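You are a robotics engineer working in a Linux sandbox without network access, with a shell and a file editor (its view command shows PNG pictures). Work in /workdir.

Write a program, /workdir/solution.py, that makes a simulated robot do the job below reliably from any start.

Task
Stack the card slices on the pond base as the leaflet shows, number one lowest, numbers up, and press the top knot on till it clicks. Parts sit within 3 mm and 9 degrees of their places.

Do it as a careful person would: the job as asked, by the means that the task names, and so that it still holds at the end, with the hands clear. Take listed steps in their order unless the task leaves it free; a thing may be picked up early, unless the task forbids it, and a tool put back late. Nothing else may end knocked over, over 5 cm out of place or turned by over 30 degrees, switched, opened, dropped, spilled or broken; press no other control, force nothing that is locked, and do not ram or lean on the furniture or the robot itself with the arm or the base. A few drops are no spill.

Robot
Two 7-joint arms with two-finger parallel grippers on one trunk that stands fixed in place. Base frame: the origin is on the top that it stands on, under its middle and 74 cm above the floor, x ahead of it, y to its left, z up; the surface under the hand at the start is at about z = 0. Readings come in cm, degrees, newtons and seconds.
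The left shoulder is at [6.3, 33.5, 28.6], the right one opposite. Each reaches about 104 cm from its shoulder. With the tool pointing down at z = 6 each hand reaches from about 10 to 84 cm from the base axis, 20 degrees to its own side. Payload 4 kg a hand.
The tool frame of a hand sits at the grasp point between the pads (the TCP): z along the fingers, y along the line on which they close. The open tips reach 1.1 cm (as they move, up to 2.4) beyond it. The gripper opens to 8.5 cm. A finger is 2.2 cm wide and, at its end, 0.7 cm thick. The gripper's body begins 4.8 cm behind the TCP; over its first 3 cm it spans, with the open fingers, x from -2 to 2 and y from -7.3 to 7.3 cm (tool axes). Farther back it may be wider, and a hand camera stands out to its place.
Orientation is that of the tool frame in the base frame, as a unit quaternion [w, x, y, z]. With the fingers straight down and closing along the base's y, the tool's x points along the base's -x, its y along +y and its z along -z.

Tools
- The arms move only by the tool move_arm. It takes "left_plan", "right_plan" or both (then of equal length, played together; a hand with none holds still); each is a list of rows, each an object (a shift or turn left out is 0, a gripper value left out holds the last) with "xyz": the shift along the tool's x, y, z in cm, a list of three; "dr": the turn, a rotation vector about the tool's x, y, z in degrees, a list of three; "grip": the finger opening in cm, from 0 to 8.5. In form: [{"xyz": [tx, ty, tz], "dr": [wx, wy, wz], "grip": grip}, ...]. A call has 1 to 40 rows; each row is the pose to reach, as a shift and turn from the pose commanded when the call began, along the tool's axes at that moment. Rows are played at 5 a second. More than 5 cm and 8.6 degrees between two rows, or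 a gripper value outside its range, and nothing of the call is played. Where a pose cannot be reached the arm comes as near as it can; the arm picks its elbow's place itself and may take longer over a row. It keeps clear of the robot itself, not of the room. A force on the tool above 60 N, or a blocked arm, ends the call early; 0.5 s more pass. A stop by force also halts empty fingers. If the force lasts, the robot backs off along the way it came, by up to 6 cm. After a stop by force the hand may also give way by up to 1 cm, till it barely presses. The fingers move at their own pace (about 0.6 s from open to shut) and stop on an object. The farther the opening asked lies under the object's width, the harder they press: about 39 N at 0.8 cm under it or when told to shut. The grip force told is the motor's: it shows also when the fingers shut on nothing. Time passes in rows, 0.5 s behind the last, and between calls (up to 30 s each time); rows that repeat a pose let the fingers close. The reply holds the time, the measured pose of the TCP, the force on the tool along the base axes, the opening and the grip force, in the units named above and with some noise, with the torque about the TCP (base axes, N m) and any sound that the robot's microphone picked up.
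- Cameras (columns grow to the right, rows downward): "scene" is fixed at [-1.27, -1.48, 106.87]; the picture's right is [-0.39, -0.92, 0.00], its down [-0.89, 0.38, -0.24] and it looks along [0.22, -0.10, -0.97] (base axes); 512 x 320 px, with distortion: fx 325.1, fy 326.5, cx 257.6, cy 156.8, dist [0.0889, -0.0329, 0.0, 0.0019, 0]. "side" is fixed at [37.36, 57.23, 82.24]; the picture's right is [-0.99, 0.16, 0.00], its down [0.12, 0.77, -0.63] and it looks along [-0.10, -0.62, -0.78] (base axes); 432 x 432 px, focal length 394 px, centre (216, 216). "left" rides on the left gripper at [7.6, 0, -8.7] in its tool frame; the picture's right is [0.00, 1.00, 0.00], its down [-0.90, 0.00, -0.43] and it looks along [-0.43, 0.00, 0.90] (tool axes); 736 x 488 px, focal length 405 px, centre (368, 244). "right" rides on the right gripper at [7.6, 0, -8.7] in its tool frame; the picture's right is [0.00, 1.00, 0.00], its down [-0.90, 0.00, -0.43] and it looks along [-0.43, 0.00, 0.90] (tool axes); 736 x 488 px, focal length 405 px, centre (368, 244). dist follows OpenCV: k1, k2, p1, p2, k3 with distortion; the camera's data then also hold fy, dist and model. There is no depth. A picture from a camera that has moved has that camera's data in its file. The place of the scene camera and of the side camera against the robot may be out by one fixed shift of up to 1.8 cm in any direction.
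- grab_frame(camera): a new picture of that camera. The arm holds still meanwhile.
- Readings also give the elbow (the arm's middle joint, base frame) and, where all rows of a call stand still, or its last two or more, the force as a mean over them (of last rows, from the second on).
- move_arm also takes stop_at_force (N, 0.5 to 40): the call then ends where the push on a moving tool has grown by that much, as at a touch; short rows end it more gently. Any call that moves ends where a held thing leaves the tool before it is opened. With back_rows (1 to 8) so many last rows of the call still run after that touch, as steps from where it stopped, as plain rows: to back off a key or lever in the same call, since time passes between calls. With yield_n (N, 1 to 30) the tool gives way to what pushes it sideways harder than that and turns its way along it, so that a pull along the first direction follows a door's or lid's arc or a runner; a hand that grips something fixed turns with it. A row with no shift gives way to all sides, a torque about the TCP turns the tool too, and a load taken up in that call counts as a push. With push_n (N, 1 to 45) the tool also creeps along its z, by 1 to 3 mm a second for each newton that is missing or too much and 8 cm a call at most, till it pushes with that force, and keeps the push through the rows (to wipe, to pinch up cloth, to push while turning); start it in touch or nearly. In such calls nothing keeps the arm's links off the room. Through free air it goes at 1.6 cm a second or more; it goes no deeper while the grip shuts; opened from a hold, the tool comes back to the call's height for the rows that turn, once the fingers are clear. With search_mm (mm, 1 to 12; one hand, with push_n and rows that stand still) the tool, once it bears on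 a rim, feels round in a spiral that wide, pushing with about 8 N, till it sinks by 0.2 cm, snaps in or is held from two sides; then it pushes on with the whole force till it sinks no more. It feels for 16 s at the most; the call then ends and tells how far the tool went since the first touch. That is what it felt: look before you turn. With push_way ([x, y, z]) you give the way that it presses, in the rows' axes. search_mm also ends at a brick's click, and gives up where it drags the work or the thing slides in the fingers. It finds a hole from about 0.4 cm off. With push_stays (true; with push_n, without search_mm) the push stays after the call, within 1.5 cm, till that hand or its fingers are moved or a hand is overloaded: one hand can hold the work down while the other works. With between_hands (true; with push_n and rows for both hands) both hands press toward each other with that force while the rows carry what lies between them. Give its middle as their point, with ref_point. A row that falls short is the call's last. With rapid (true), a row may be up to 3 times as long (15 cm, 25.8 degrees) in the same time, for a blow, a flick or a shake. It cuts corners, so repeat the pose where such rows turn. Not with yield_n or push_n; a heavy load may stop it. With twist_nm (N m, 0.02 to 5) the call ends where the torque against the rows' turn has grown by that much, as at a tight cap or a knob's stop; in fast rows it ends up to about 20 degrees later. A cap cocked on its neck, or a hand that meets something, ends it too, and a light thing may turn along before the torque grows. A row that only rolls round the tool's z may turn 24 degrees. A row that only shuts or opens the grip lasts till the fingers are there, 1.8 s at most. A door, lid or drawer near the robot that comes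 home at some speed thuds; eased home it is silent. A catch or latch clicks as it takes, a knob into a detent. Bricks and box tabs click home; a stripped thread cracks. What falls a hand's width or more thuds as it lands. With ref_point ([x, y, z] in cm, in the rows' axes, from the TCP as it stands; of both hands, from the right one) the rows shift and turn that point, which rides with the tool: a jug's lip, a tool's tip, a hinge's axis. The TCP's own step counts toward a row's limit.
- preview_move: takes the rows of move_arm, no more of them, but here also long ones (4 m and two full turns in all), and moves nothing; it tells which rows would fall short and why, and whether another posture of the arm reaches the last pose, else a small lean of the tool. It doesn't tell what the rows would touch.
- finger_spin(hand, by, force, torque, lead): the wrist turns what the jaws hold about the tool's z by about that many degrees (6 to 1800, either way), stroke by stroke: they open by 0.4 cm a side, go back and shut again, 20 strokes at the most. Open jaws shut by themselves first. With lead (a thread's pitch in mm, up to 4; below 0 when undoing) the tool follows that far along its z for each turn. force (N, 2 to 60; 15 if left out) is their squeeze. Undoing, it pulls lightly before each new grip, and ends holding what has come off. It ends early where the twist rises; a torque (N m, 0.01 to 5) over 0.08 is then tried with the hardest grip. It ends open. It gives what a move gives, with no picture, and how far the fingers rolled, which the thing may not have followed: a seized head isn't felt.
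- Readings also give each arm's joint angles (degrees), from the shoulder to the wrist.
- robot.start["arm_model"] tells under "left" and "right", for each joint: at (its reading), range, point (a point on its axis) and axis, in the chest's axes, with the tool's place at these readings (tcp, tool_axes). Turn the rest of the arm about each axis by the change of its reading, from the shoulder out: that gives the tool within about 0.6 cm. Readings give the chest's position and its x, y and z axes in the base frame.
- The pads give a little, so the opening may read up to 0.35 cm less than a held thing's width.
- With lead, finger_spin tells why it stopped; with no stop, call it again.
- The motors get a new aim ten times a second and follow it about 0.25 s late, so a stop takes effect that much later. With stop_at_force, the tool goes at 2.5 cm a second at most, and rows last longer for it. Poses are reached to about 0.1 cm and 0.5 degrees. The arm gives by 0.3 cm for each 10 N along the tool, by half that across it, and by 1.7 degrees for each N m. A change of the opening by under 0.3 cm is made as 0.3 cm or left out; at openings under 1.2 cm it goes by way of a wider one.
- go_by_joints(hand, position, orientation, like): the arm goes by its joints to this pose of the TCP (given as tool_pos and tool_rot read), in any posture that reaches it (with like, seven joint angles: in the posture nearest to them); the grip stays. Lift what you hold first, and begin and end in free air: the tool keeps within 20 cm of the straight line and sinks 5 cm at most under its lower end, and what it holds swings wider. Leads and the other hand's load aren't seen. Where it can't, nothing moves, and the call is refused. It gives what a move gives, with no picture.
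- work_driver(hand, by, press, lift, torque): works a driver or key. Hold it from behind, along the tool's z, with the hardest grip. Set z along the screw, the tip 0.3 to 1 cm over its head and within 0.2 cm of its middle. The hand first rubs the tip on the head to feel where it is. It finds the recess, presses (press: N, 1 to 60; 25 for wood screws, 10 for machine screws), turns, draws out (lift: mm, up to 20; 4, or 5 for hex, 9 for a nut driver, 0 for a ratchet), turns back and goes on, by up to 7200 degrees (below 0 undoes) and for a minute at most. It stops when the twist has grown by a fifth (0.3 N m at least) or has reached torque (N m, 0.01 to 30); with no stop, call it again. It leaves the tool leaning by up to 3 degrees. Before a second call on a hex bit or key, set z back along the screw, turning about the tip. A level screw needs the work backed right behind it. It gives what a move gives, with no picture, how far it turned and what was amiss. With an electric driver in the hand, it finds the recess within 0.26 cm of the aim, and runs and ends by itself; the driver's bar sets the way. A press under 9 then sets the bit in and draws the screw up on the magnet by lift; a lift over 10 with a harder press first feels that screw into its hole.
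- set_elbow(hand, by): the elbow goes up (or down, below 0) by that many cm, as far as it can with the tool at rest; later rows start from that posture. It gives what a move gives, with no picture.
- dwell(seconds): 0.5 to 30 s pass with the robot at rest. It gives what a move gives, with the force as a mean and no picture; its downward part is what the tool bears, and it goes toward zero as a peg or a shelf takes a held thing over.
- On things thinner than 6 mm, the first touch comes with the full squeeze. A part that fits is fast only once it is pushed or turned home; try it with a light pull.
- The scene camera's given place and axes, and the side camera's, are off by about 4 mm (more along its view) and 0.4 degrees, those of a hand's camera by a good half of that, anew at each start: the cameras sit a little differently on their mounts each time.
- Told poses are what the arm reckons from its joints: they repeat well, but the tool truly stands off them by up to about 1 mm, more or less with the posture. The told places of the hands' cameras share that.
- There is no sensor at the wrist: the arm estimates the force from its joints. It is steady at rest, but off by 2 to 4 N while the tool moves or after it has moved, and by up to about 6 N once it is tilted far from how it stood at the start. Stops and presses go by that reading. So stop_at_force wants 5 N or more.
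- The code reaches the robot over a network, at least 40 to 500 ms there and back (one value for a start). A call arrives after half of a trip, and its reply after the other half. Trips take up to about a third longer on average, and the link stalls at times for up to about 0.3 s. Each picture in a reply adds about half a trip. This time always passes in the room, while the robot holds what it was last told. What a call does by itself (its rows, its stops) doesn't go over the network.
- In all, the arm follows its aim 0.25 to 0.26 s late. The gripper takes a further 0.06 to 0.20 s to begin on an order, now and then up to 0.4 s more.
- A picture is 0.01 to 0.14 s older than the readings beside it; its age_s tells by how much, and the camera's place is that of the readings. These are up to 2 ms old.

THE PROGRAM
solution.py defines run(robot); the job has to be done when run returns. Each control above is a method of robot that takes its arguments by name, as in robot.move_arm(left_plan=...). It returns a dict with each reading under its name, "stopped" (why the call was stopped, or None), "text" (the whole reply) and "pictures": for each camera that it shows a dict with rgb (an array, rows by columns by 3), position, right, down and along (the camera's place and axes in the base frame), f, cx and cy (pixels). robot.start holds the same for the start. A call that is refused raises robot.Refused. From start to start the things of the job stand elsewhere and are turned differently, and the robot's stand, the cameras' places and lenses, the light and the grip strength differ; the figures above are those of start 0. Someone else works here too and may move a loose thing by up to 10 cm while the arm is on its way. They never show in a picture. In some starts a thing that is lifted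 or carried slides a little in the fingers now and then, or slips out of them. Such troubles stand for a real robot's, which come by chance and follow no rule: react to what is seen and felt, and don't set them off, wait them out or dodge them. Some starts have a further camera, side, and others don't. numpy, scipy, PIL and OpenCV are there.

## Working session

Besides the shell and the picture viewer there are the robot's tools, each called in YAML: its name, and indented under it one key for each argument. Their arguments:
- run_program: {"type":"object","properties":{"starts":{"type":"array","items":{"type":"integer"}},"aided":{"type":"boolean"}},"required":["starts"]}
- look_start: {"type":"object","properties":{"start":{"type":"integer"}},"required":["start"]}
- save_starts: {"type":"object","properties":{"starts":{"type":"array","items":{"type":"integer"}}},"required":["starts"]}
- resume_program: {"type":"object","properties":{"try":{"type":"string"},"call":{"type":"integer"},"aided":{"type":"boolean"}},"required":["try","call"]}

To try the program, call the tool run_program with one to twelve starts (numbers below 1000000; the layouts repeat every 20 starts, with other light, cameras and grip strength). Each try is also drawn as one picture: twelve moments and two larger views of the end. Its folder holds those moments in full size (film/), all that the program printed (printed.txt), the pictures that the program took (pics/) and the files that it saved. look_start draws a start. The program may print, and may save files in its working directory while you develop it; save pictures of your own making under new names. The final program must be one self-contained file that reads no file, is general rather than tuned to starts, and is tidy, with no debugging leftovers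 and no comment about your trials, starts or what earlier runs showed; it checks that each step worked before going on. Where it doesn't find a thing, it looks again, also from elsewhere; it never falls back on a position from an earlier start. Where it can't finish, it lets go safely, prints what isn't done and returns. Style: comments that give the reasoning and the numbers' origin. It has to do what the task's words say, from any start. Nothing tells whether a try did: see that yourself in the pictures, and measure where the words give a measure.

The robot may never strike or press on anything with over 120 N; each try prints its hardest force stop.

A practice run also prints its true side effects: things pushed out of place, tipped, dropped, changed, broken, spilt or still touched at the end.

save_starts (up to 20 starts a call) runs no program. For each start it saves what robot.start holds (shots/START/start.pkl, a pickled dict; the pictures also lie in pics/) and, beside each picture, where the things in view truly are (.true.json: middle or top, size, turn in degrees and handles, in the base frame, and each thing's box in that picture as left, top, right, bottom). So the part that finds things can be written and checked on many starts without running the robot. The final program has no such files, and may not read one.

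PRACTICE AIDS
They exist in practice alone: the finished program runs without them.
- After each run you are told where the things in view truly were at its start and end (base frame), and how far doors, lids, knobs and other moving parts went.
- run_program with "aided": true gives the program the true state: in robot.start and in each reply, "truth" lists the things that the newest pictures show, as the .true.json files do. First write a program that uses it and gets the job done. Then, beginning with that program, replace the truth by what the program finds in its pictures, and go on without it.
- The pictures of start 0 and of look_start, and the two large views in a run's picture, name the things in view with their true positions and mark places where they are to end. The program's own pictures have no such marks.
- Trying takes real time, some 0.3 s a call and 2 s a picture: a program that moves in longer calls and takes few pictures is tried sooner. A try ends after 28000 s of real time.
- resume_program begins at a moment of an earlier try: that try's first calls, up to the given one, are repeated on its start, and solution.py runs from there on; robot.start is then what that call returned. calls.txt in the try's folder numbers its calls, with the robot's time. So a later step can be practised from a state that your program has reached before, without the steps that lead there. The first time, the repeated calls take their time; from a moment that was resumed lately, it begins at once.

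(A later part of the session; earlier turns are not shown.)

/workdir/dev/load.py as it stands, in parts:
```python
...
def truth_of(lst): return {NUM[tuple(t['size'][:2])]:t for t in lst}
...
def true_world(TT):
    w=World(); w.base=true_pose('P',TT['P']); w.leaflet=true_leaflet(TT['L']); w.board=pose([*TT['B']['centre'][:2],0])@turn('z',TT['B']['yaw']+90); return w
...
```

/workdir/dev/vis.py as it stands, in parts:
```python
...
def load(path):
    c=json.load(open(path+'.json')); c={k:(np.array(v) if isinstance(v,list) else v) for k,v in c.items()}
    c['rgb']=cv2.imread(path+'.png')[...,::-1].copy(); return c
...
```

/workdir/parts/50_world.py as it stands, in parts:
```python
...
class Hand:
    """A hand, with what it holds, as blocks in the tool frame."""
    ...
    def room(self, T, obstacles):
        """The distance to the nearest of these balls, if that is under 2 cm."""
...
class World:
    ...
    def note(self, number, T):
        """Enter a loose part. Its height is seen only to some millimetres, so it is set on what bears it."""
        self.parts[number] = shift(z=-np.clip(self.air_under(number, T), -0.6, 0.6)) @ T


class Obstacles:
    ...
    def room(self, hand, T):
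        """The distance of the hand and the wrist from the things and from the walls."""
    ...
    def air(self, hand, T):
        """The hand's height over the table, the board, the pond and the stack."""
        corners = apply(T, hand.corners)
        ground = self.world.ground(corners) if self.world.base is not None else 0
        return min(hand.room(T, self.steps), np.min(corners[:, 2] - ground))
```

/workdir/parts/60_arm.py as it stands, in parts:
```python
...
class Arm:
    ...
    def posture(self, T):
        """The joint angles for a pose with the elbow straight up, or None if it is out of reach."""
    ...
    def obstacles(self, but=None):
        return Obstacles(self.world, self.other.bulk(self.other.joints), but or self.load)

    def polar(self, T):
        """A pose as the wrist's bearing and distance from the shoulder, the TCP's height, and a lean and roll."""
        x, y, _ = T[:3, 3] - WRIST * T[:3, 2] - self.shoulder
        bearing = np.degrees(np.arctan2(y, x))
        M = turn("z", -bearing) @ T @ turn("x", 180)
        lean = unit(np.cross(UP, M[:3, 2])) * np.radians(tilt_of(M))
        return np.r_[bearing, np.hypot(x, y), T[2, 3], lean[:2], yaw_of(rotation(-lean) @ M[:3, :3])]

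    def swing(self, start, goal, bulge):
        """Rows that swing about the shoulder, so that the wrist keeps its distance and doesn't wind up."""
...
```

run_program:
  starts: [0,1,2,3,6,8]
  aided: true

```text
start 0: the program ran to its end; ended at 512 s after 314 calls; force stops 0; side effects: none; picture: runs/012_start0/film.png
truly, at the start (base frame, cm): body slice middle [17.4, 10.0, 1.4], turned -90.0 degrees; body slice middle [36.9, -22.5, 1.4], turned -90.0 degrees; body slice middle [17.4, -22.5, 1.4], turned -90.0 degrees; body slice middle [38.3, 4.5, 1.4], turned -161.0 degrees; body slice middle [27.4, -22.5, 1.4], turned -90.0 degrees; body slice middle [27.4, 10.0, 1.4], turned -90.0 degrees; neck slice middle [25.4, -43.9, 0.5], turned 28.0 degrees; head slice middle [18.1, 32.5, 0.5], turned 57.0 degrees; beak slice middle [38.5, 32.3, 0.5], turned -65.0 degrees; eye slice middle [20.4, -34.5, 1.4], turned 130.0 degrees; head slice middle [36.4, 20.0, 1.4], turned -29.0 degrees; head slice middle [29.8, -33.1, 1.4], turned 100.0 degrees; top knot middle [45.3, 13.2, 0.9], turned 59.0 degrees; duck model leaflet middle [56.9, -6.0, 13.3], turned -90.0 degrees; duck model board middle [27.4, -6.0, 0.5], turned -90.0 degrees; pond base middle [22.9, -6.0, 8.6], turned -90.0 degrees
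truly, at the end (base frame, cm): body slice middle [23.0, -5.5, 3.6], turned -90.0 degrees; body slice middle [23.0, -5.5, 4.6], turned -90.0 degrees; body slice middle [23.0, -5.7, 5.6], turned -90.0 degrees; body slice middle [22.9, -6.2, 6.6], turned -90.0 degrees; body slice middle [22.9, -6.7, 7.6], turned -90.0 degrees; body slice middle [23.0, -7.2, 8.6], turned -90.0 degrees; neck slice middle [36.3, -11.8, 2.4], turned 135.0 degrees; head slice middle [18.1, 32.5, 0.5], turned 57.0 degrees; beak slice middle [29.9, 4.3, 1.4], turned -133.0 degrees; eye slice middle [20.4, -34.5, 1.4], turned 130.0 degrees; head slice middle [29.7, -3.5, 3.0], turned -147.0 degrees; head slice middle [16.5, -10.7, 2.5], turned 85.0 degrees; top knot middle [45.3, 13.2, 0.9], turned 59.0 degrees

start 1: the program ran to its end; ended at 935 s after 515 calls; force stops 0; side effects: none; picture: runs/012_start1/film.png
truly, at the start (base frame, cm): body slice middle [27.4, 20.0, 1.4], turned -90.0 degrees; body slice middle [46.9, -12.5, 1.4], turned -90.0 degrees; body slice middle [27.4, -12.5, 1.4], turned -90.0 degrees; body slice middle [48.9, 16.1, 1.4], turned 114.0 degrees; body slice middle [37.4, -12.5, 1.4], turned -90.0 degrees; body slice middle [37.4, 20.0, 1.4], turned -90.0 degrees; neck slice middle [52.5, -27.1, 1.4], turned -95.0 degrees; head slice middle [21.4, 42.9, 0.5], turned -56.0 degrees; beak slice middle [54.3, 41.4, 0.5], turned -47.0 degrees; eye slice middle [28.3, -23.1, 1.4], turned -77.0 degrees; head slice middle [51.3, 32.9, 1.4], turned -33.0 degrees; head slice middle [34.9, -28.2, 1.4], turned -136.0 degrees; top knot middle [52.3, 1.7, 1.8], turned 18.0 degrees; duck model leaflet middle [66.7, 2.0, 13.3], turned -90.0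 degrees; duck model board middle [37.4, 4.0, 0.5], turned -90.0 degrees; pond base middle [32.9, 4.0, 8.6], turned -90.0 degrees
truly, at the end (base frame, cm): body slice middle [32.9, 4.5, 3.6], turned -90.0 degrees; body slice middle [32.9, 4.4, 4.6], turned -90.0 degrees; body slice middle [32.9, 4.2, 5.6], turned -90.0 degrees; body slice middle [32.9, 3.7, 6.6], turned -90.0 degrees; body slice middle [32.9, 3.2, 7.6], turned -90.0 degrees; body slice middle [33.0, 2.8, 8.6], turned -90.0 degrees; neck slice middle [32.9, 6.8, 9.6], turned -90.0 degrees; head slice middle [32.9, 6.8, 10.6], turned -90.0 degrees; beak slice middle [32.9, 7.6, 11.5], turned -90.0 degrees; eye slice middle [32.9, 6.8, 12.5], turned -90.0 degrees; head slice middle [32.9, 6.8, 13.5], turned -90.0 degrees; head slice middle [32.9, 6.8, 14.5], turned -90.0 degrees; top knot middle [32.9, 6.8, 16.4], turned 49.0 degrees

start 2: the program ran to its end; ended at 834 s after 569 calls; force stops 0; side effects: none; picture: runs/012_start2/film.png
truly, at the start (base frame, cm): body slice middle [22.4, 20.0, 1.4], turned -90.0 degrees; body slice middle [41.9, -12.5, 1.4], turned -90.0 degrees; body slice middle [22.4, -12.5, 1.4], turned -90.0 degrees; body slice middle [42.5, 13.0, 1.4], turned -149.0 degrees; body slice middle [32.4, -12.5, 1.4], turned -90.0 degrees; body slice middle [32.4, 20.0, 1.4], turned -90.0 degrees; neck slice middle [38.8, -35.0, 0.5], turned -41.0 degrees; head slice middle [22.4, 32.0, 1.4], turned -90.0 degrees; beak slice middle [47.0, 28.1, 1.4], turned -145.0 degrees; eye slice middle [11.9, -23.2, 0.5], turned -81.0 degrees; head slice middle [41.5, 38.5, 1.0], turned -29.0 degrees; head slice middle [42.4, -24.5, 1.4], turned -110.0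 degrees; top knot middle [47.1, 4.8, 1.8], turned -36.0 degrees; duck model leaflet middle [61.9, 4.0, 13.3], turned -90.0 degrees; duck model board middle [32.4, 4.0, 0.5], turned -90.0 degrees; pond base middle [27.9, 4.0, 8.6], turned -90.0 degrees
truly, at the end (base frame, cm): body slice middle [28.0, 4.5, 3.6], turned -90.0 degrees; body slice middle [28.0, 4.4, 4.6], turned -90.0 degrees; body slice middle [27.9, 4.1, 5.6], turned -90.0 degrees; body slice middle [27.9, 3.6, 6.6], turned -90.0 degrees; body slice middle [27.9, 3.2, 7.6], turned -90.0 degrees; body slice middle [27.9, 2.7, 8.6], turned -90.0 degrees; neck slice middle [27.9, 6.8, 9.6], turned -90.0 degrees; head slice middle [27.9, 6.8, 10.6], turned -90.0 degrees; beak slice middle [27.9, 7.6, 11.5], turned -93.0 degrees; eye slice middle [27.9, 6.8, 12.5], turned -89.0 degrees; head slice middle [27.9, 6.7, 13.5], turned -90.0 degrees; head slice middle [27.9, 6.8, 14.5], turned -90.0 degrees; top knot middle [27.9, 6.8, 16.4], turned -35.0 degrees

start 3: the program ran to its end; ended at 1086 s after 607 calls; force stops 0; side effects: none; picture: runs/012_start3/film.png
truly, at the start (base frame, cm): body slice middle [27.4, 25.0, 1.4], turned -90.0 degrees; body slice middle [46.9, -7.5, 1.4], turned -90.0 degrees; body slice middle [27.4, -7.5, 1.4], turned -90.0 degrees; body slice middle [47.2, 21.0, 1.4], turned 14.0 degrees; body slice middle [37.4, -7.5, 1.4], turned -90.0 degrees; body slice middle [37.4, 25.0, 1.4], turned -90.0 degrees; neck slice middle [42.9, -24.8, 1.1], turned 133.0 degrees; head slice middle [27.4, 37.0, 1.4], turned -90.0 degrees; beak slice middle [39.4, 48.1, 0.5], turned -158.0 degrees; eye slice middle [23.0, -22.8, 1.4], turned -122.0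 degrees; head slice middle [53.2, 40.9, 1.3], turned 165.0 degrees; head slice middle [36.9, -24.4, 1.2], turned 99.0 degrees; top knot middle [52.4, -7.9, 1.8], turned -149.0 degrees; pond base middle [32.9, 9.0, 8.6], turned -90.0 degrees; duck model board middle [37.4, 9.0, 0.5], turned -90.0 degrees; duck model leaflet middle [65.8, 10.2, 13.3], turned -92.0 degrees
truly, at the end (base frame, cm): body slice middle [33.0, 9.5, 3.6], turned -90.0 degrees; body slice middle [33.0, 9.4, 4.6], turned -90.0 degrees; body slice middle [33.0, 9.2, 5.6], turned -90.0 degrees; body slice middle [33.0, 8.7, 6.6], turned -89.0 degrees; body slice middle [33.0, 8.2, 7.6], turned -89.0 degrees; body slice middle [33.0, 7.7, 8.6], turned -89.0 degrees; neck slice middle [35.2, -10.9, 2.4], turned -1.0 degrees; head slice middle [27.4, 37.0, 1.4], turned -90.0 degrees; beak slice middle [38.4, 2.8, 2.8], turned -140.0 degrees; eye slice middle [23.0, -22.8, 1.4], turned -122.0 degrees; head slice middle [39.1, 13.7, 3.0], turned 120.0 degrees; head slice middle [26.4, 4.3, 2.5], turned 67.0 degrees; top knot middle [52.0, -7.0, 1.8], turned 130.0 degrees

start 6: the program ran to its end; ended at 174 s after 96 calls; force stops 0; side effects: none; picture: runs/012_start6/film.png
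truly, at the start (base frame, cm): body slice middle [17.4, 25.0, 1.4], turned -90.0 degrees; body slice middle [36.9, -7.5, 1.4], turned -90.0 degrees; body slice middle [17.4, -7.5, 1.4], turned -90.0 degrees; body slice middle [39.9, 18.9, 1.4], turned 51.0 degrees; body slice middle [27.4, -7.5, 1.4], turned -90.0 degrees; body slice middle [27.4, 25.0, 1.4], turned -90.0 degrees; neck slice middle [34.3, -21.8, 1.4], turned -2.0 degrees; head slice middle [17.4, 37.0, 1.4], turned -90.0 degrees; beak slice middle [36.9, 36.5, 1.4], turned -90.0 degrees; eye slice middle [10.7, -19.9, 1.1], turned -110.0 degrees; head slice middle [43.8, 46.3, 0.5], turned 48.0 degrees; head slice middle [39.6, -19.0, 1.4], turned 17.0 degrees; top knot middle [42.5, -6.1, 1.8], turned -40.0 degrees; duck model leaflet middle [56.9, 9.0, 13.3], turned -90.0 degrees; duck model board middle [27.4, 9.0, 0.5], turned -90.0 degrees; pond base middle [22.9, 9.0, 8.6], turned -90.0 degrees
truly, at the end (base frame, cm): body slice middle [17.4, 25.0, 1.4], turned -90.0 degrees; body slice middle [36.9, -7.5, 1.4], turned -90.0 degrees; body slice middle [17.4, -7.5, 1.4], turned -90.0 degrees; body slice middle [39.9, 18.9, 1.4], turned 51.0 degrees; body slice middle [27.4, -7.5, 1.4], turned -90.0 degrees; body slice middle [27.4, 25.0, 1.4], turned -90.0 degrees; neck slice middle [31.1, 34.5, 2.4], turned 0.0 degrees; head slice middle [17.4, 37.0, 1.4], turned -90.0 degrees; beak slice middle [36.8, 30.1, 1.4], turned -89.0 degrees; eye slice middle [10.7, -19.9, 1.1], turned -110.0 degrees; head slice middle [43.6, 45.9, 0.5], turned 47.0 degrees; head slice middle [39.6, -19.0, 1.4], turned 17.0 degrees; top knot middle [42.2, -6.4, 1.8], turned -133.0 degrees; duck model leaflet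 middle [56.9, 9.0, 13.3], turned -90.0 degrees

start 8: the program ran to its end; ended at 1746 s after 927 calls; force stops 0; side effects: none; picture: runs/012_start8/film.png
truly, at the start (base frame, cm): body slice middle [27.4, 10.0, 1.4], turned -90.0 degrees; body slice middle [46.9, -22.5, 1.4], turned -90.0 degrees; body slice middle [27.4, -22.5, 1.4], turned -90.0 degrees; body slice middle [47.4, 10.7, 1.4], turned -37.0 degrees; body slice middle [37.4, -22.5, 1.4], turned -90.0 degrees; body slice middle [37.4, 10.0, 1.4], turned -90.0 degrees; neck slice middle [50.7, -35.5, 1.4], turned -38.0 degrees; head slice middle [24.0, 32.1, 0.5], turned -96.0 degrees; beak slice middle [51.1, 24.9, 1.4], turned 85.0 degrees; eye slice middle [19.9, -34.7, 1.0], turned -30.0 degrees; head slice middle [37.4, 22.0, 1.4], turned -90.0 degrees; head slice middle [40.9, -32.8, 1.4], turned -89.0 degrees; top knot middle [50.8, -5.1, 1.8], turned 152.0 degrees; pond base middle [32.9, -6.0, 8.6], turned -90.0 degrees; duck model board middle [37.4, -6.0, 0.5], turned -90.0 degrees; duck model leaflet middle [66.8, -11.1, 13.3], turned -90.0 degrees
truly, at the end (base frame, cm): body slice middle [32.9, -5.4, 3.6], turned -90.0 degrees; body slice middle [33.0, -5.5, 4.6], turned -90.0 degrees; body slice middle [32.9, -5.7, 5.6], turned -90.0 degrees; body slice middle [32.9, -6.2, 6.6], turned -90.0 degrees; body slice middle [32.9, -6.7, 7.6], turned -90.0 degrees; body slice middle [32.9, -7.2, 8.6], turned -90.0 degrees; neck slice middle [32.9, -3.2, 9.6], turned -90.0 degrees; head slice middle [33.0, -3.1, 10.6], turned -90.0 degrees; beak slice middle [32.9, -2.3, 11.5], turned -90.0 degrees; eye slice middle [32.9, -3.1, 12.5], turned -90.0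 degrees; head slice middle [33.0, -3.1, 13.5], turned -90.0 degrees; head slice middle [33.0, -3.1, 14.5], turned -90.0 degrees; top knot middle [32.9, -3.1, 16.4], turned 48.0 degrees
```

```bash
cd /workdir; for s in 0 3 6; do echo == $s; f=runs/012_start$s/log.txt; grep -E '^JOB|skip|Stopped|Trace' $f | cut -c1-220; awk '/PLAN 6/{p=1} p' $f | sed -n '12,60p' | cut -c1-130 | head -32; done
```

```text
== 0
skip 9 it slipped out of the fingers
JOB 91 [(7, [36.3, -11.8, 2.4], 90), (8, [18.1, 32.5, 0.5], 0), (9, [29.8, 4.3, 1.4], 0), (10, [20.4, -34.5, 1.4], 0), (11, [29.6, -3.5, 3.0], 56), (12, [16.6, -10.8, 2.5], 55)]
Stopped slice 7 was not found
  [255] refit merit 1.00 [27.71 14.98  1.03] tilt 0.2 err [ 0.06 -0.16  0.13] yaw 0.4 tilt 0.2/0.0
  [257] refit merit 1.00 [27.67 15.    1.02] tilt 0.3 err [ 0.01 -0.14  0.14] yaw 0.4 tilt 0.3/0.0
  grip 6 width 3.60 opening 3.58 38.2 [-0.1  0.8  2.4]
  [260] held q 0.97 seen [0.85] shift [-0.03  0.14 -0.  ] turn [-0.17  0.01  0.31] open 3.58 err [ 0.03 -0.17  0.14] yaw -0.1 tilt
  [262] held q 0.93 seen [0.84] shift [-0.  0.  0.] turn [0.06 0.   0.05] open 3.58 err [ 0.02 -0.16  0.12] yaw -0.2 tilt 0.0/1.0
  base check 0.89 [0.49] [-0.03 -0.02 -0.04]
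  [263] above off [-0.02  0.03 -0.04] 0.10 force [-0.6  0.2  3. ] q [ 40.   5. -12. 125.  -8.  42.  43.]
  thread left 0.02 [ 0.7 -0.9  1.6] off [-0.01  0.01 -0.02]
  [267] on post [ 0.    0.02 -0.08] 0.6 true [23.0, -7.2, 8.6]
  [275] not on post
Stopped slice 7 was not found
TRUE 1:3.6/-90/0 2:4.6/-90/0 3:5.6/-90/0 4:6.6/-90/0 5:7.6/-90/0 6:8.6/-90/0 7:2.4/135/90 8:0.5/57/0 9:1.4/-133/0 10:1.4/130/0 11:
END calls 314 t 512.0 cpu 64.237563554
== 3
JOB 100 [(7, [34.4, -18.5, 2.4], 90), (8, [27.4, 37.0, 1.4], 0), (9, [38.4, 2.8, 2.8], 56), (10, [23.0, -22.8, 1.4], 0), (11, [39.0, 13.7, 3.0], 56), (12, [26.4, 4.3, 2.5], 51)]
Stopped slice 7 was not found
  [240] on post [ 0.03 -0.01  0.  ] 0.6 true [33.0, 7.7, 8.6]
  [248] not on post
  nudge right [ 34.47 -21.69   3.6 ] [ 34.47 -16.69   3.6 ]
  nudged [ 34.48 -16.69   3.63] [ 0.7 -0.2  2.3]
  [284] not on post
[309 t=506] PLAN 7 right  at [ 35.65 -14.15   1.95] cost 1.8 lean 22/30
  [315] base q 0.92 [0.79 0.75] moved [0.13 0.24 0.09] yaw -89.2 err [0.08 0.15 0.18]
  [317] refit merit 0.30 [ 35.28 -14.77   2.37] tilt 127.0 err [ 0.34  0.8  -0.33] yaw 174.2 tilt 127.0/90.0
  [334] not on post
[359 t=602] PLAN 7 right  at [ 35.12 -14.     1.9 ] cost 1.2 lean 25/20
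  [365] base q 0.92 [0.8  0.77] moved [-0.05 -0.    0.03] yaw -89.2 err [0.03 0.15 0.21]
  [367] refit merit 0.18 [ 35.24 -14.64   2.85] tilt 135.5 err [0.1  0.91 0.09] yaw 112.9 tilt 135.5/90.0
  [384] not on post
[410 t=704] PLAN 7 right  at [ 35.64 -14.08   1.94] cost 1.8 lean 14/30
  [416] base q 0.87 [0.7  0.77] moved [ 0.05  0.   -0.03] yaw -89.3 err [0.08 0.15 0.18]
  [418] refit merit 0.20 [ 35.21 -14.74   2.59] tilt 135.6 err [ 0.27  0.77 -0.17] yaw -167.3 tilt 135.6/90.0
  [435] not on post
[458 t=792] PLAN 7 left  at [ 35.65 -14.16   1.93] cost 1.2 lean 24/20
  [464] base q 0.84 [0.91 0.92] moved [-0.05 -0.24 -0.11] yaw -89.1 err [ 0.03 -0.09  0.07]
  [466] refit merit 0.23 [ 35.42 -14.55   1.88] tilt 43.7 err [ 0.14  0.35 -0.16] yaw -31.3 tilt 43.7/90.0
  [484] not on post
[510 t=894] PLAN 7 right  at [ 35.09 -14.06   1.9 ] cost 1.2 lean 22/20
  [516] base q 0.88 [0.8  0.78] moved [0.09 0.27 0.08] yaw -89.3 err [0.12 0.18 0.14]
  [519] refit merit 0.32 [ 35.17 -14.89   2.54] tilt 122.8 err [ 0.06  0.73 -0.13] yaw -178.8 tilt 122.8/90.0
  [536] not on post
  nudge right [ 35.14 -17.48   3.6 ] [ 35.14 -12.48   3.6 ]
  nudged [ 35.18 -12.52   3.61] [ 0.5 -0.7  0.6]
  [581] not on post
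Stopped slice 7 was not found
TRUE 1:3.6/-90/0 2:4.6/-90/0 3:5.6/-90/0 4:6.6/-89/0 5:7.6/-89/0 6:8.6/-89/0 7:2.4/-1/90 8:1.4/-90/0 9:2.8/-140/56 10:1.4/-122/0 1
END calls 607 t 1086.3 cpu 224.228365168
== 6
skip 9 it slipped out of the fingers
skip 11 there is no room to lay it down
skip 12 the right hand has no free way
JOB 71 [(7, [31.1, 34.5, 2.4], 90), (8, [17.4, 37.0, 1.4], 0), (9, [36.8, 30.1, 1.4], 0), (10, [10.7, -19.9, 1.1], 15), (11, [43.6, 45.9, 0.5], 0), (12, [39.6, -19.0, 1.4], 0)]
Stopped slice 1 would not go on
```

```bash
cd /workdir; for s in 1 2 8; do echo == $s; f=runs/012_start$s/log.txt; grep -E '^JOB' $f | cut -c1-220; awk '/PLAN 6/{p=1} p' $f | grep -E 'PLAN|trying|nudge |replan|backing|refused|not on post|left the tool|thud|leant|blocked|lay down|merit 0.[0-6]' | cut -c1-100; done; tail -12 runs/012_start6/log.txt | cut -c1-200
```

```text
== 1
JOB 91 [(7, [42.5, 12.2, 2.4], 90), (8, [21.4, 42.9, 0.5], 0), (9, [40.0, -0.6, 2.5], 39), (10, [28.3, -23.1, 1.4], 0), (11, [26.9, 8.7, 3.1], 64), (12, [26.5, -0.8, 2.5], 56)]
[214 t=409] PLAN 6 left  at [37.41 24.11  0.91] cost 0.6 lean 10/10
[239 t=445] PLAN 7 left RELAY at [42.88 12.61  2.4 ] cost 3.9 lean 25/55
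  replan 0.94 moved 3.48 179.9
  refused by preview left 3.5999999999999996
  refused by preview left 3.9
  refused by preview left 3.5999999999999996
  refused by preview left 6.399999999999999
  refused by preview left 3.9
  refused by preview left 6.699999999999999
  refused by preview left 6.399999999999999
  refused by preview left 6.699999999999999
[250 t=454] PLAN 7 left RELAY at [42.06 11.84  2.39] cost 3.6 lean 30/35
  lay down [ 37.93 -13.12   1.63] tilt 25 lean 35
[269 t=500] PLAN 7 right  at [ 37.99 -13.23   0.94] cost 1.2 lean 22/20
  [300] not on post
[304 t=557] PLAN 8 left  at [21.45 42.9   0.03] cost 1.2 lean 20/20
  [334] not on post
[336 t=616] PLAN 9 right  at [39.13 -1.05  2.46] cost 0.0 lean 39/0
  [366] not on post
[367 t=662] PLAN 10 right  at [ 28.14 -23.64   0.93] cost 0.6 lean 11/10
  [397] not on post
[398 t=709] PLAN 11 right  at [27.3   8.23  3.17] cost 1.2 lean 44/20
  [428] not on post
[436 t=784] PLAN 12 left  at [26.91 -1.05  2.23] cost 2.4 lean 14/40
  [445] refit merit 0.22 [26.92 -1.03  2.26] tilt 49.0 err [ 0.05 -0.41  0.09] yaw 150.3 tilt 49.0/5
[447 t=804] PLAN 12 right  at [26.41 -0.7   2.5 ] cost 0.6 lean 4/10
  [455] refit merit 0.25 [26.56 -0.95  2.2 ] tilt 18.6 err [-0.1  -0.27  0.18] yaw 39.8 tilt 18.6/55
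[461 t=828] PLAN 12 left  at [26.92 -0.62  2.23] cost 3.3 lean 5/55
  refused by preview left 2.12
  refused by preview left 3.12
[486 t=867] PLAN 13 left  at [51.17  1.71  1.78] cost 2.4 lean 9/80
== 2
JOB 67 [(7, [35.2, 1.4, 2.4], 54), (8, [21.6, 8.8, 2.7], 55), (9, [47.0, 28.1, 1.4], 0), (10, [11.9, -23.2, 0.5], 0), (11, [41.5, 38.5, 1.0], 14), (12, [30.6, 31.4, 2.5], 90)]
[204 t=280] PLAN 6 left  at [32.27 23.99  0.91] cost 0.6 lean 10/10
[230 t=312] PLAN 7 right  at [34.71  1.49  2.19] cost 1.8 lean 27/30
  [260] not on post
[263 t=357] PLAN 8 right  at [21.81  8.58  2.63] cost 3.3 lean 23/55
  [293] not on post
[298 t=407] PLAN 9 left  at [46.31 27.79  0.95] cost 0.0 lean 1/0
  [328] not on post
[341 t=467] PLAN 10 left  at [ 11.77 -23.46   0.03] cost 1.2 lean 21/20
  [371] not on post
[372 t=502] PLAN 11 left  at [41.25 38.39  0.55] cost 0.0 lean 15/0
  [402] not on post
[438 t=606] PLAN 12 right  at [30.97 30.7   1.76] cost 1.8 lean 3/30
  [446] refit merit 0.11 [30.52 30.8   2.7 ] tilt 148.9 err [ 0.27 -0.69 -0.23] yaw 178.9 tilt 148.9
  [463] not on post
[472 t=659] PLAN 12 left RELAY at [30.34 31.62  2.57] cost 3.6 lean 28/60
  replan 0.96 moved 2.44 177.4
  refused by preview left 3.0
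  refused by preview left 3.3
[480 t=696] PLAN 12 right RELAY at [30.56 31.74  2.54] cost 3.0 lean 39/45
  replan 0.91 moved 2.01 177.8
[484 t=709] PLAN 12 left  at [30.21 32.03  2.55] cost 3.0 lean 40/50
  replan 0.78 moved 1.51 94.8
[493 t=721] PLAN 12 left RELAY at [30.29 32.16  2.55] cost 3.9 lean 24/35
  lay down [ 37.9  -10.17   1.77] tilt 28 lean 35
[511 t=757] PLAN 12 right  at [ 37.8  -10.62   1.69] cost 0.0 lean 28/0
  [519] refit merit 0.28 [ 37.86 -10.8    1.32] tilt 18.0 err [-0.05 -0.35  0.4 ] yaw 141.1 tilt 18.
[520 t=765] PLAN 12 right  at [ 37.76 -10.3    0.91] cost 0.0 lean 0/0
[537 t=783] PLAN 13 right  at [45.84  5.    1.78] cost 2.1 lean 1/90
== 8
JOB 69 [(7, [26.4, -32.3, 2.4], 90), (8, [24.0, 32.1, 0.5], 0), (9, [51.1, 24.9, 1.4], 0), (10, [19.9, -34.7, 1.0], 12), (11, [39.7, -3.6, 3.0], 56), (12, [26.6, -10.9, 2.5], 59)]
[223 t=354] PLAN 6 left  at [37.39 13.91  0.92] cost 0.6 lean 10/10
  [253] not on post
[291 t=479] PLAN 7 right  at [ 25.33 -32.08   1.83] cost 1.2 lean 21/20
  [299] refit merit 0.12 [ 24.98 -32.22   1.45] tilt 39.3 err [-1.1   0.11 -0.56] yaw 154.5 tilt 39.
  [315] not on post
[340 t=578] PLAN 7 right  at [ 25.32 -32.09   1.85] cost 1.2 lean 19/20
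  [348] refit merit 0.15 [ 25.04 -32.2    1.57] tilt 40.0 err [-1.04  0.14 -0.44] yaw -176.5 tilt 40
  [364] not on post
[389 t=682] PLAN 7 right  at [ 25.24 -32.21   1.99] cost 1.2 lean 28/20
  [391] refit merit 0.28 [ 25.59 -32.18   2.3 ] tilt 46.7 err [-0.45  0.12  0.24] yaw -171.6 tilt 46
  [407] not on post
[432 t=772] PLAN 7 right  at [ 25.31 -32.12   1.85] cost 0.6 lean 49/10
  [441] refit merit 0.17 [ 25.32 -32.3    1.96] tilt 42.4 err [-0.76  0.09 -0.07] yaw 175.2 tilt 42.
  [457] not on post
[482 t=870] PLAN 7 right  at [ 25.29 -32.04   1.86] cost 0.6 lean 30/10
  [485] refit merit 0.18 [ 25.07 -32.26   1.59] tilt 36.5 err [-1.03  0.08 -0.41] yaw 162.1 tilt 36.
  [501] not on post
  nudge right [ 25.74 -35.62   3.83] [ 27.04 -30.79   3.83]
  [546] not on post
[548 t=1011] PLAN 7 left  at [ 29.02 -29.05   1.94] cost 2.4 lean 7/40
  [557] refit merit 0.15 [ 28.95 -29.01   2.14] tilt 42.1 err [0.42 0.43 0.11] yaw -36.7 tilt 42.1/9
  [574] not on post
  nudge right [ 27.59 -32.58   3.83] [ 28.89 -27.75   3.83]
[606 t=1134] PLAN 7 right  at [ 30.3  -25.85   0.92] cost 1.2 lean 21/20
  [637] not on post
[641 t=1192] PLAN 8 left  at [24.24 32.27  0.01] cost 1.2 lean 20/20
  [671] not on post
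[672 t=1235] PLAN 9 left  at [51.31 25.81  0.9 ] cost 0.0 lean 0/0
    [689 move_arm] heard: thud | stopped in row 8 (left hand): the held thing left the tool; the com
slice 9: it slipped out of the fingers; trying again
[693 t=1268] PLAN 9 left  at [50.51 22.37  0.95] cost 0.0 lean 1/0
  [725] not on post
[746 t=1375] PLAN 10 left  at [ 19.91 -34.89   0.49] cost 1.8 lean 25/30
  [776] not on post
  nudge right [38.42 -6.17  5.92] [41.95 -2.63  5.92]
[821 t=1536] PLAN 11 right  at [40.99 -2.59  1.12] cost 0.0 lean 1/0
  [851] not on post
  nudge right [24.92 -7.72  4.89] [ 24.92 -12.72   4.89]
[867 t=1642] PLAN 12 left  at [ 27.78 -12.77   2.59] cost 1.8 lean 25/30
[892 t=1679] PLAN 13 right  at [51.96 -6.11  1.78] cost 2.1 lean 1/90
  [900] refit merit 0.56 [50.19 -5.36  1.85] tilt 87.0 err [ 0.44 -0.43  0.11] yaw 109.2 tilt 87.0/8
[902 t=1699] PLAN 13 left  at [51.53 -6.13  1.84] cost 2.1 lean 2/90
slice 1: the right hand has no free way; trying again
slice 1: the right hand has no free way; trying again
slice 1: the right hand has no free way; trying again
slice 1: the right hand has no free way; trying again
slice 1: the right hand has no free way; trying again
slice 1: the right hand has no free way; trying again
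slice 1: the right hand has no free way; trying again
slice 1: the right hand has no free way; trying again
slice 1: the right hand has no free way; trying again
Stopped slice 1 would not go on
TRUE 1:1.4/-90/0 2:1.4/-90/0 3:1.4/-90/0 4:1.4/51/0 5:1.4/-90/0 6:1.4/-90/0 7:2.4/0/90 8:1.4/-90/0 9:1.4/-89/0 10:1.1/-110/15 11:0.5/47/0 12:1.4/17/0 13:1.8/-133/88
END calls 96 t 173.4 cpu 44.618959323
```

```bash
cd /workdir; grep -v '^  part' runs/012_start6/log.txt | head -42 | cut -c1-170; grep -B8 -A2 'skip 9' runs/012_start0/log.txt | cut -c1-170; cat > tmp/c2.py <<'E'
exec(open('/workdir/dev/load.py').read())
class R: pass
st,log=pickle.load(open('runs/012_start6/log.pkl','rb')); r=R(); r.start=st; tr=truth_of(st['truth']); w=true_world(tr); L,A=Arm(r,'left',w),Arm(r,'right',w); A.other=L; L.other=A
for n,name,kw,rep in log:
    if 'right_tool_pos' in rep:
        A.note(rep); L.note(rep)
        if 60<n<76: print(n,name,A.real[:3,3],A.real[:3,2],A.joints.round(),A.posture(A.real), L.real[:3,3])
A.at=A.real; ob=A.obstacles(); h=Hand(A.opening)
print(ob.room(h,A.at),ob.air(h,A.at),A.polar(A.at),A.polar(A.park))
for bulge in (0,7,-7):
    print([(A.posture(T) is not None,round(ob.room(h,T),1),round(ob.air(h,T),1)) for T in A.swing(A.at,A.park,bulge)])
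E
python3 tmp/c2.py | sed 's/np.float64//g'
```

```text
base [22.89 12.05  3.14] -89.9 leaflet [47.22  8.79] board [27.4   9.16]
[16 t=37] PLAN 7 left RELAY at [ 34.32 -22.23   0.91] cost 2.4 lean 42/49
  [19] refit merit 0.25 [ 34.38 -21.95   1.17] tilt 4.5 err [ 0.09 -0.11  0.27] yaw -169.9 tilt 4.5/0.0
[20 t=45] PLAN 7 left RELAY at [ 34.26 -21.73   0.92] cost 2.4 lean 41/49
  [22] refit merit 0.98 [ 34.28 -21.72   0.56] tilt 0.8 err [-0.02  0.09 -0.34] yaw -0.2 tilt 0.8/0.0
  [24] refit merit 0.99 [ 34.3  -21.66   0.69] tilt 0.8 err [ 0.01  0.14 -0.21] yaw 0.4 tilt 0.8/0.0
  [26] refit merit 0.98 [ 34.32 -21.64   0.81] tilt 1.2 err [ 0.02  0.16 -0.09] yaw 0.5 tilt 1.2/0.0
  grip 7 width 3.00 opening 2.96 25.8 [ 1.8 -0.9  0.9]
  [29] held q 0.95 seen [0.83] shift [ 0.02  0.03 -0.05] turn [0.84 0.58 1.78] open 2.96 err [-0.02  0.18 -0.05] yaw -0.3 tilt 2.1/0.0
  lay down [31.02 35.02  2.65] tilt 89 lean 50
PUT 7 {'name': 'neck slice', 'centre': [31.1, 34.5, 2.4], 'size': [3.0, 3.0, 1.0], 'yaw': 0.0, 'tilt': 90, 'foot_top_z': [0.3, 4.5]}
[38 t=78] PLAN 9 right RELAY at [36.91 35.95  0.94] cost 2.4 lean 41/17
  [40] refit merit 1.14 [36.96 35.51  1.04] tilt 0.9 err [ 0.06 -0.17  0.15] yaw 0.2 tilt 0.9/0.0
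  [42] refit merit 0.67 [36.96 35.51  1.04] tilt 0.9 err [-0.04  4.63  0.16] yaw 0.2 tilt 0.9/0.0
[43 t=87] PLAN 9 right RELAY at [37.08 31.92  1.07] cost 2.4 lean 43/17
  [45] refit merit -0.08 [37.12 32.02  1.23] tilt 9.6 err [0.16 1.05 0.21] yaw -168.5 tilt 9.6/0.0
[46 t=92] PLAN 9 right RELAY at [37.13 29.07  0.96] cost 2.4 lean 41/17
  [48] refit merit 1.14 [37.12 29.06  1.05] tilt 0.9 err [ 0.01 -0.23  0.16] yaw -0.6 tilt 0.9/0.0
  [50] refit merit 1.12 [37.13 29.07  1.04] tilt 1.2 err [ 0.02 -0.22  0.16] yaw -0.5 tilt 1.2/0.0
  [52] refit merit 0.85 [37.13 29.09  1.08] tilt 2.0 err [ 0.02 -0.21  0.21] yaw -0.4 tilt 2.0/0.0
  grip 9 width 4.60 opening 4.52 26.0 [0.7 1.4 0.1]
  [55] held q 0.92 seen [0.85] shift [ 0.04 -0.04  0.01] turn [-1.79 -0.39 -2.14] open 4.52 err [ 0.11 -0.16  0.2 ] yaw 0.1 tilt 4.3/0.0
  lay down [29.31 11.3   3.51] tilt 57 lean 17
    [57 move_arm] stopped in row 3 (right hand): the held thing left the tool; the commanded 
skip 9 it slipped out of the fingers
[59 t=110] PLAN 11 right RELAY at [43.89 46.19  0.02] cost 2.4 lean 40/34
  [61] refit merit 0.95 [43.82 46.12  0.08] tilt 0.4 err [ 0.02 -0.18  0.08] yaw 0.6 tilt 0.4/0.0
  [63] refit merit 0.98 [43.83 46.14  0.07] tilt 0.8 err [ 0.03 -0.17  0.07] yaw 0.3 tilt 0.8/0.0
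  [65] refit merit 0.99 [43.81 46.13  0.13] tilt 0.5 err [ 0.01 -0.18  0.13] yaw 0.1 tilt 0.5/0.0
  grip 11 width 4.40 opening 4.41 25.4 [ 0.4  0.1 -0.6]
  [68] held q 0.93 seen [0.88] shift [ 0.01 -0.09  0.06] turn [ 0.66  0.02 -1.26] open 4.41 err [-0.07 -0.23  0.12] yaw 1.5 tilt 0.0/0.0
skip 11 there is no room to lay it down
    [70 move_arm] heard: thud
skip 12 the right hand has no free way
JOB 71 [(7, [31.1, 34.5, 2.4], 90), (8, [17.4, 37.0, 1.4], 0), (9, [36.8, 30.1, 1.4], 0), (10, [10.7, -19.9, 1.1], 15), (11, [43.6, 45.9, 0.5], 0), (12, [39.6, -19.0, 1.4
slice 1: the right hand has no free way; trying again
slice 1: the right hand has no free way; trying again
slice 1: the right hand has no free way; trying again
slice 1: the right hand has no free way; trying again
slice 1: the right hand has no free way; trying again
slice 1: the right hand has no free way; trying again
slice 1: the right hand has no free way; trying again
[43 t=97] PLAN 9 right RELAY at [38.98 31.76  0.05] cost 2.4 lean 41/32
  [46] refit merit 1.17 [39.   31.49  0.01] tilt 1.5 err [ 0.15 -0.08  0.03] yaw 0.1 tilt 1.5/0.0
  [48] refit merit 1.10 [38.96 31.45  0.06] tilt 1.6 err [ 0.13 -0.11  0.08] yaw -0.3 tilt 1.6/0.0
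  [50] refit merit 0.92 [38.96 31.42  0.11] tilt 2.0 err [ 0.12 -0.15  0.14] yaw -0.2 tilt 2.0/0.0
  grip 9 width 4.60 opening 4.51 39.0 [-1.1  1.   0.4]
  [53] held q 0.89 seen [0.88] shift [ 0.02 -0.    0.03] turn [1.4  0.95 0.68] open 4.51 err [ 0.12 -0.19  0.12] yaw 0.1 tilt 3.1/0.0
  lay down [29.18 -6.27  4.77] tilt 73 lean 34
    [55 move_arm] heard: thud | stopped in row 19 (right hand): the held thing left the tool; the commanded
skip 9 it slipped out of the fingers
[57 t=119] PLAN 11 right RELAY at [36.44 20.09  0.93] cost 2.4 lean 39/23
  [59] refit merit 1.00 [36.56 19.94  1.03] tilt 0.4 err [ 0.16 -0.06  0.13] yaw 0.0 tilt 0.4/0.0
62 move_arm [41.09 43.4   6.32] [ 0.426  0.49  -0.761] [ 80.  66.  25.  57. -14.  22. -18.] [ 70.31   65.223  -0.     56.134  35.123  24.193 -49.785] [46.97 39.85 42.03]
64 move_arm [43.27 45.89  2.55] [ 0.431  0.487 -0.76 ] [ 78.  74.  26.  45. -14.  25. -20.] [ 69.441  73.342  -0.     44.328  30.758  27.028 -44.316] [46.97 39.85 42.04]
66 move_arm [43.29 45.89  2.56] [ 0.432  0.488 -0.758] [ 78.  74.  26.  45. -14.  25. -20.] [ 69.454  73.309  -0.     44.487  31.149  26.85  -44.643] [46.96 39.85 42.04]
67 move_arm [43.29 45.81  7.68] [ 0.431  0.487 -0.76 ] [ 78.  70.  26.  45. -13.  29. -19.] [ 69.402  68.914  -0.     44.604  27.07   30.647 -40.089] [46.97 39.85 42.03]
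69 move_arm [43.31 45.83 21.71] [ 0.431  0.487 -0.76 ] [ 76.  62.  26.  36. -11.  46. -18.] [ 69.392  61.234  -0.     35.386  18.717  46.269 -29.529] [46.96 39.85 42.04]
70 move_arm [43.3  45.85 21.71] [ 0.431  0.487 -0.76 ] [ 76.  62.  26.  36. -11.  46. -18.] [ 69.406  61.27   -0.     35.309  18.715  46.313 -29.528] [46.96 39.85 42.04]
71 move_arm [43.3  45.84 21.71] [ 0.431  0.487 -0.76 ] [ 76.  62.  26.  36. -11.  46. -18.] [ 69.403  61.248  -0.     35.356  18.72   46.288 -29.536] [46.96 39.85 42.04]
72 move_arm [43.3  45.84 21.71] [ 0.431  0.487 -0.76 ] [ 76.  62.  26.  36. -11.  46. -18.] [ 69.403  61.248  -0.     35.356  18.72   46.288 -29.536] [46.96 39.85 42.04]
73 move_arm [43.3  45.84 21.7 ] [ 0.431  0.487 -0.76 ] [ 76.  62.  26.  36. -11.  46. -18.] [ 69.403  61.25   -0.     35.369  18.725  46.273 -29.543] [46.96 39.85 42.04]
74 move_arm [43.3  45.84 21.71] [ 0.431  0.487 -0.76 ] [ 76.  62.  26.  36. -11.  46. -18.] [ 69.403  61.248  -0.     35.356  18.72   46.288 -29.536] [46.96 39.85 42.04]
75 move_arm [43.3  45.84 21.7 ] [ 0.431  0.487 -0.76 ] [ 76.  62.  26.  36. -11.  46. -18.] [ 69.403  61.25   -0.     35.369  18.725  46.273 -29.543] [46.96 39.85 42.04]
-1.4451998011755567 2.0 [ 69.403  68.113  21.71   -0.253  -0.662 -21.081] [-9.689 41.593 42.    -0.    -0.    79.689]
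[(True, (-2.3), 2.0), (True, (-2.8), 2.0), (True, (-3.0), 2.0), (True, (-2.5), 2.0), (True, (-0.2), 2.0), (True, (0.7), 2.0), (True, (0.0), 2.0), (True, (0.0), 2.0), (True, (1.1), 2.0), (True, (0.2), 2.0), (True, (-0.6), 2.0), (True, (-1.1), 2.0), (True, (-1.5), 2.0), (True, (-1.5), 2.0), (True, (-1.2), 2.0), (True, (-0.7), 2.0), (True, (0.1), 2.0), (True, (1.1), 2.0), (True, 2.0, 2.0), (True, 2.0, 2.0), (True, 2.0, 2.0), (True, 2.0, 2.0), (True, 2.0, 2.0), (True, 2.0, 2.0)]
[(True, (-2.9), 2.0), (True, (-3.7), 2.0), (True, (-4.2), 2.0), (True, (-2.9), 2.0), (True, (-1.4), 2.0), (True, (0.3), 2.0), (True, (-0.4), 2.0), (True, (-2.3), 2.0), (True, (-4.0), 2.0), (True, (-5.3), 2.0), (True, (-6.4), 2.0), (True, (-7.1), 2.0), (True, (-7.5), 2.0), (True, (-7.6), 2.0), (True, (-7.4), 2.0), (True, (-6.8), 2.0), (True, (-6.0), 2.0), (True, (-5.0), 2.0), (True, (-3.4), 2.0), (True, (-1.5), 2.0), (True, (0.7), 2.0), (True, 2.0, 2.0), (True, 2.0, 2.0), (True, 2.0, 2.0), (True, 2.0, 2.0), (True, 2.0, 2.0)]
[(True, (-2.0), 2.0), (True, (-2.0), 2.0), (True, (-1.7), 2.0), (True, (-0.3), 2.0), (True, (1.8), 2.0), (True, 2.0, 2.0), (True, 2.0, 2.0), (True, (1.9), 2.0), (True, (1.6), 2.0), (True, (1.6), 2.0), (True, 2.0, 2.0), (True, 2.0, 2.0), (True, 2.0, 2.0), (True, 2.0, 2.0), (True, 2.0, 2.0), (True, 2.0, 2.0), (True, 2.0, 2.0), (True, 2.0, 2.0), (True, 2.0, 2.0), (True, 2.0, 2.0), (True, 2.0, 2.0), (True, 2.0, 2.0), (True, 2.0, 2.0)]
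```

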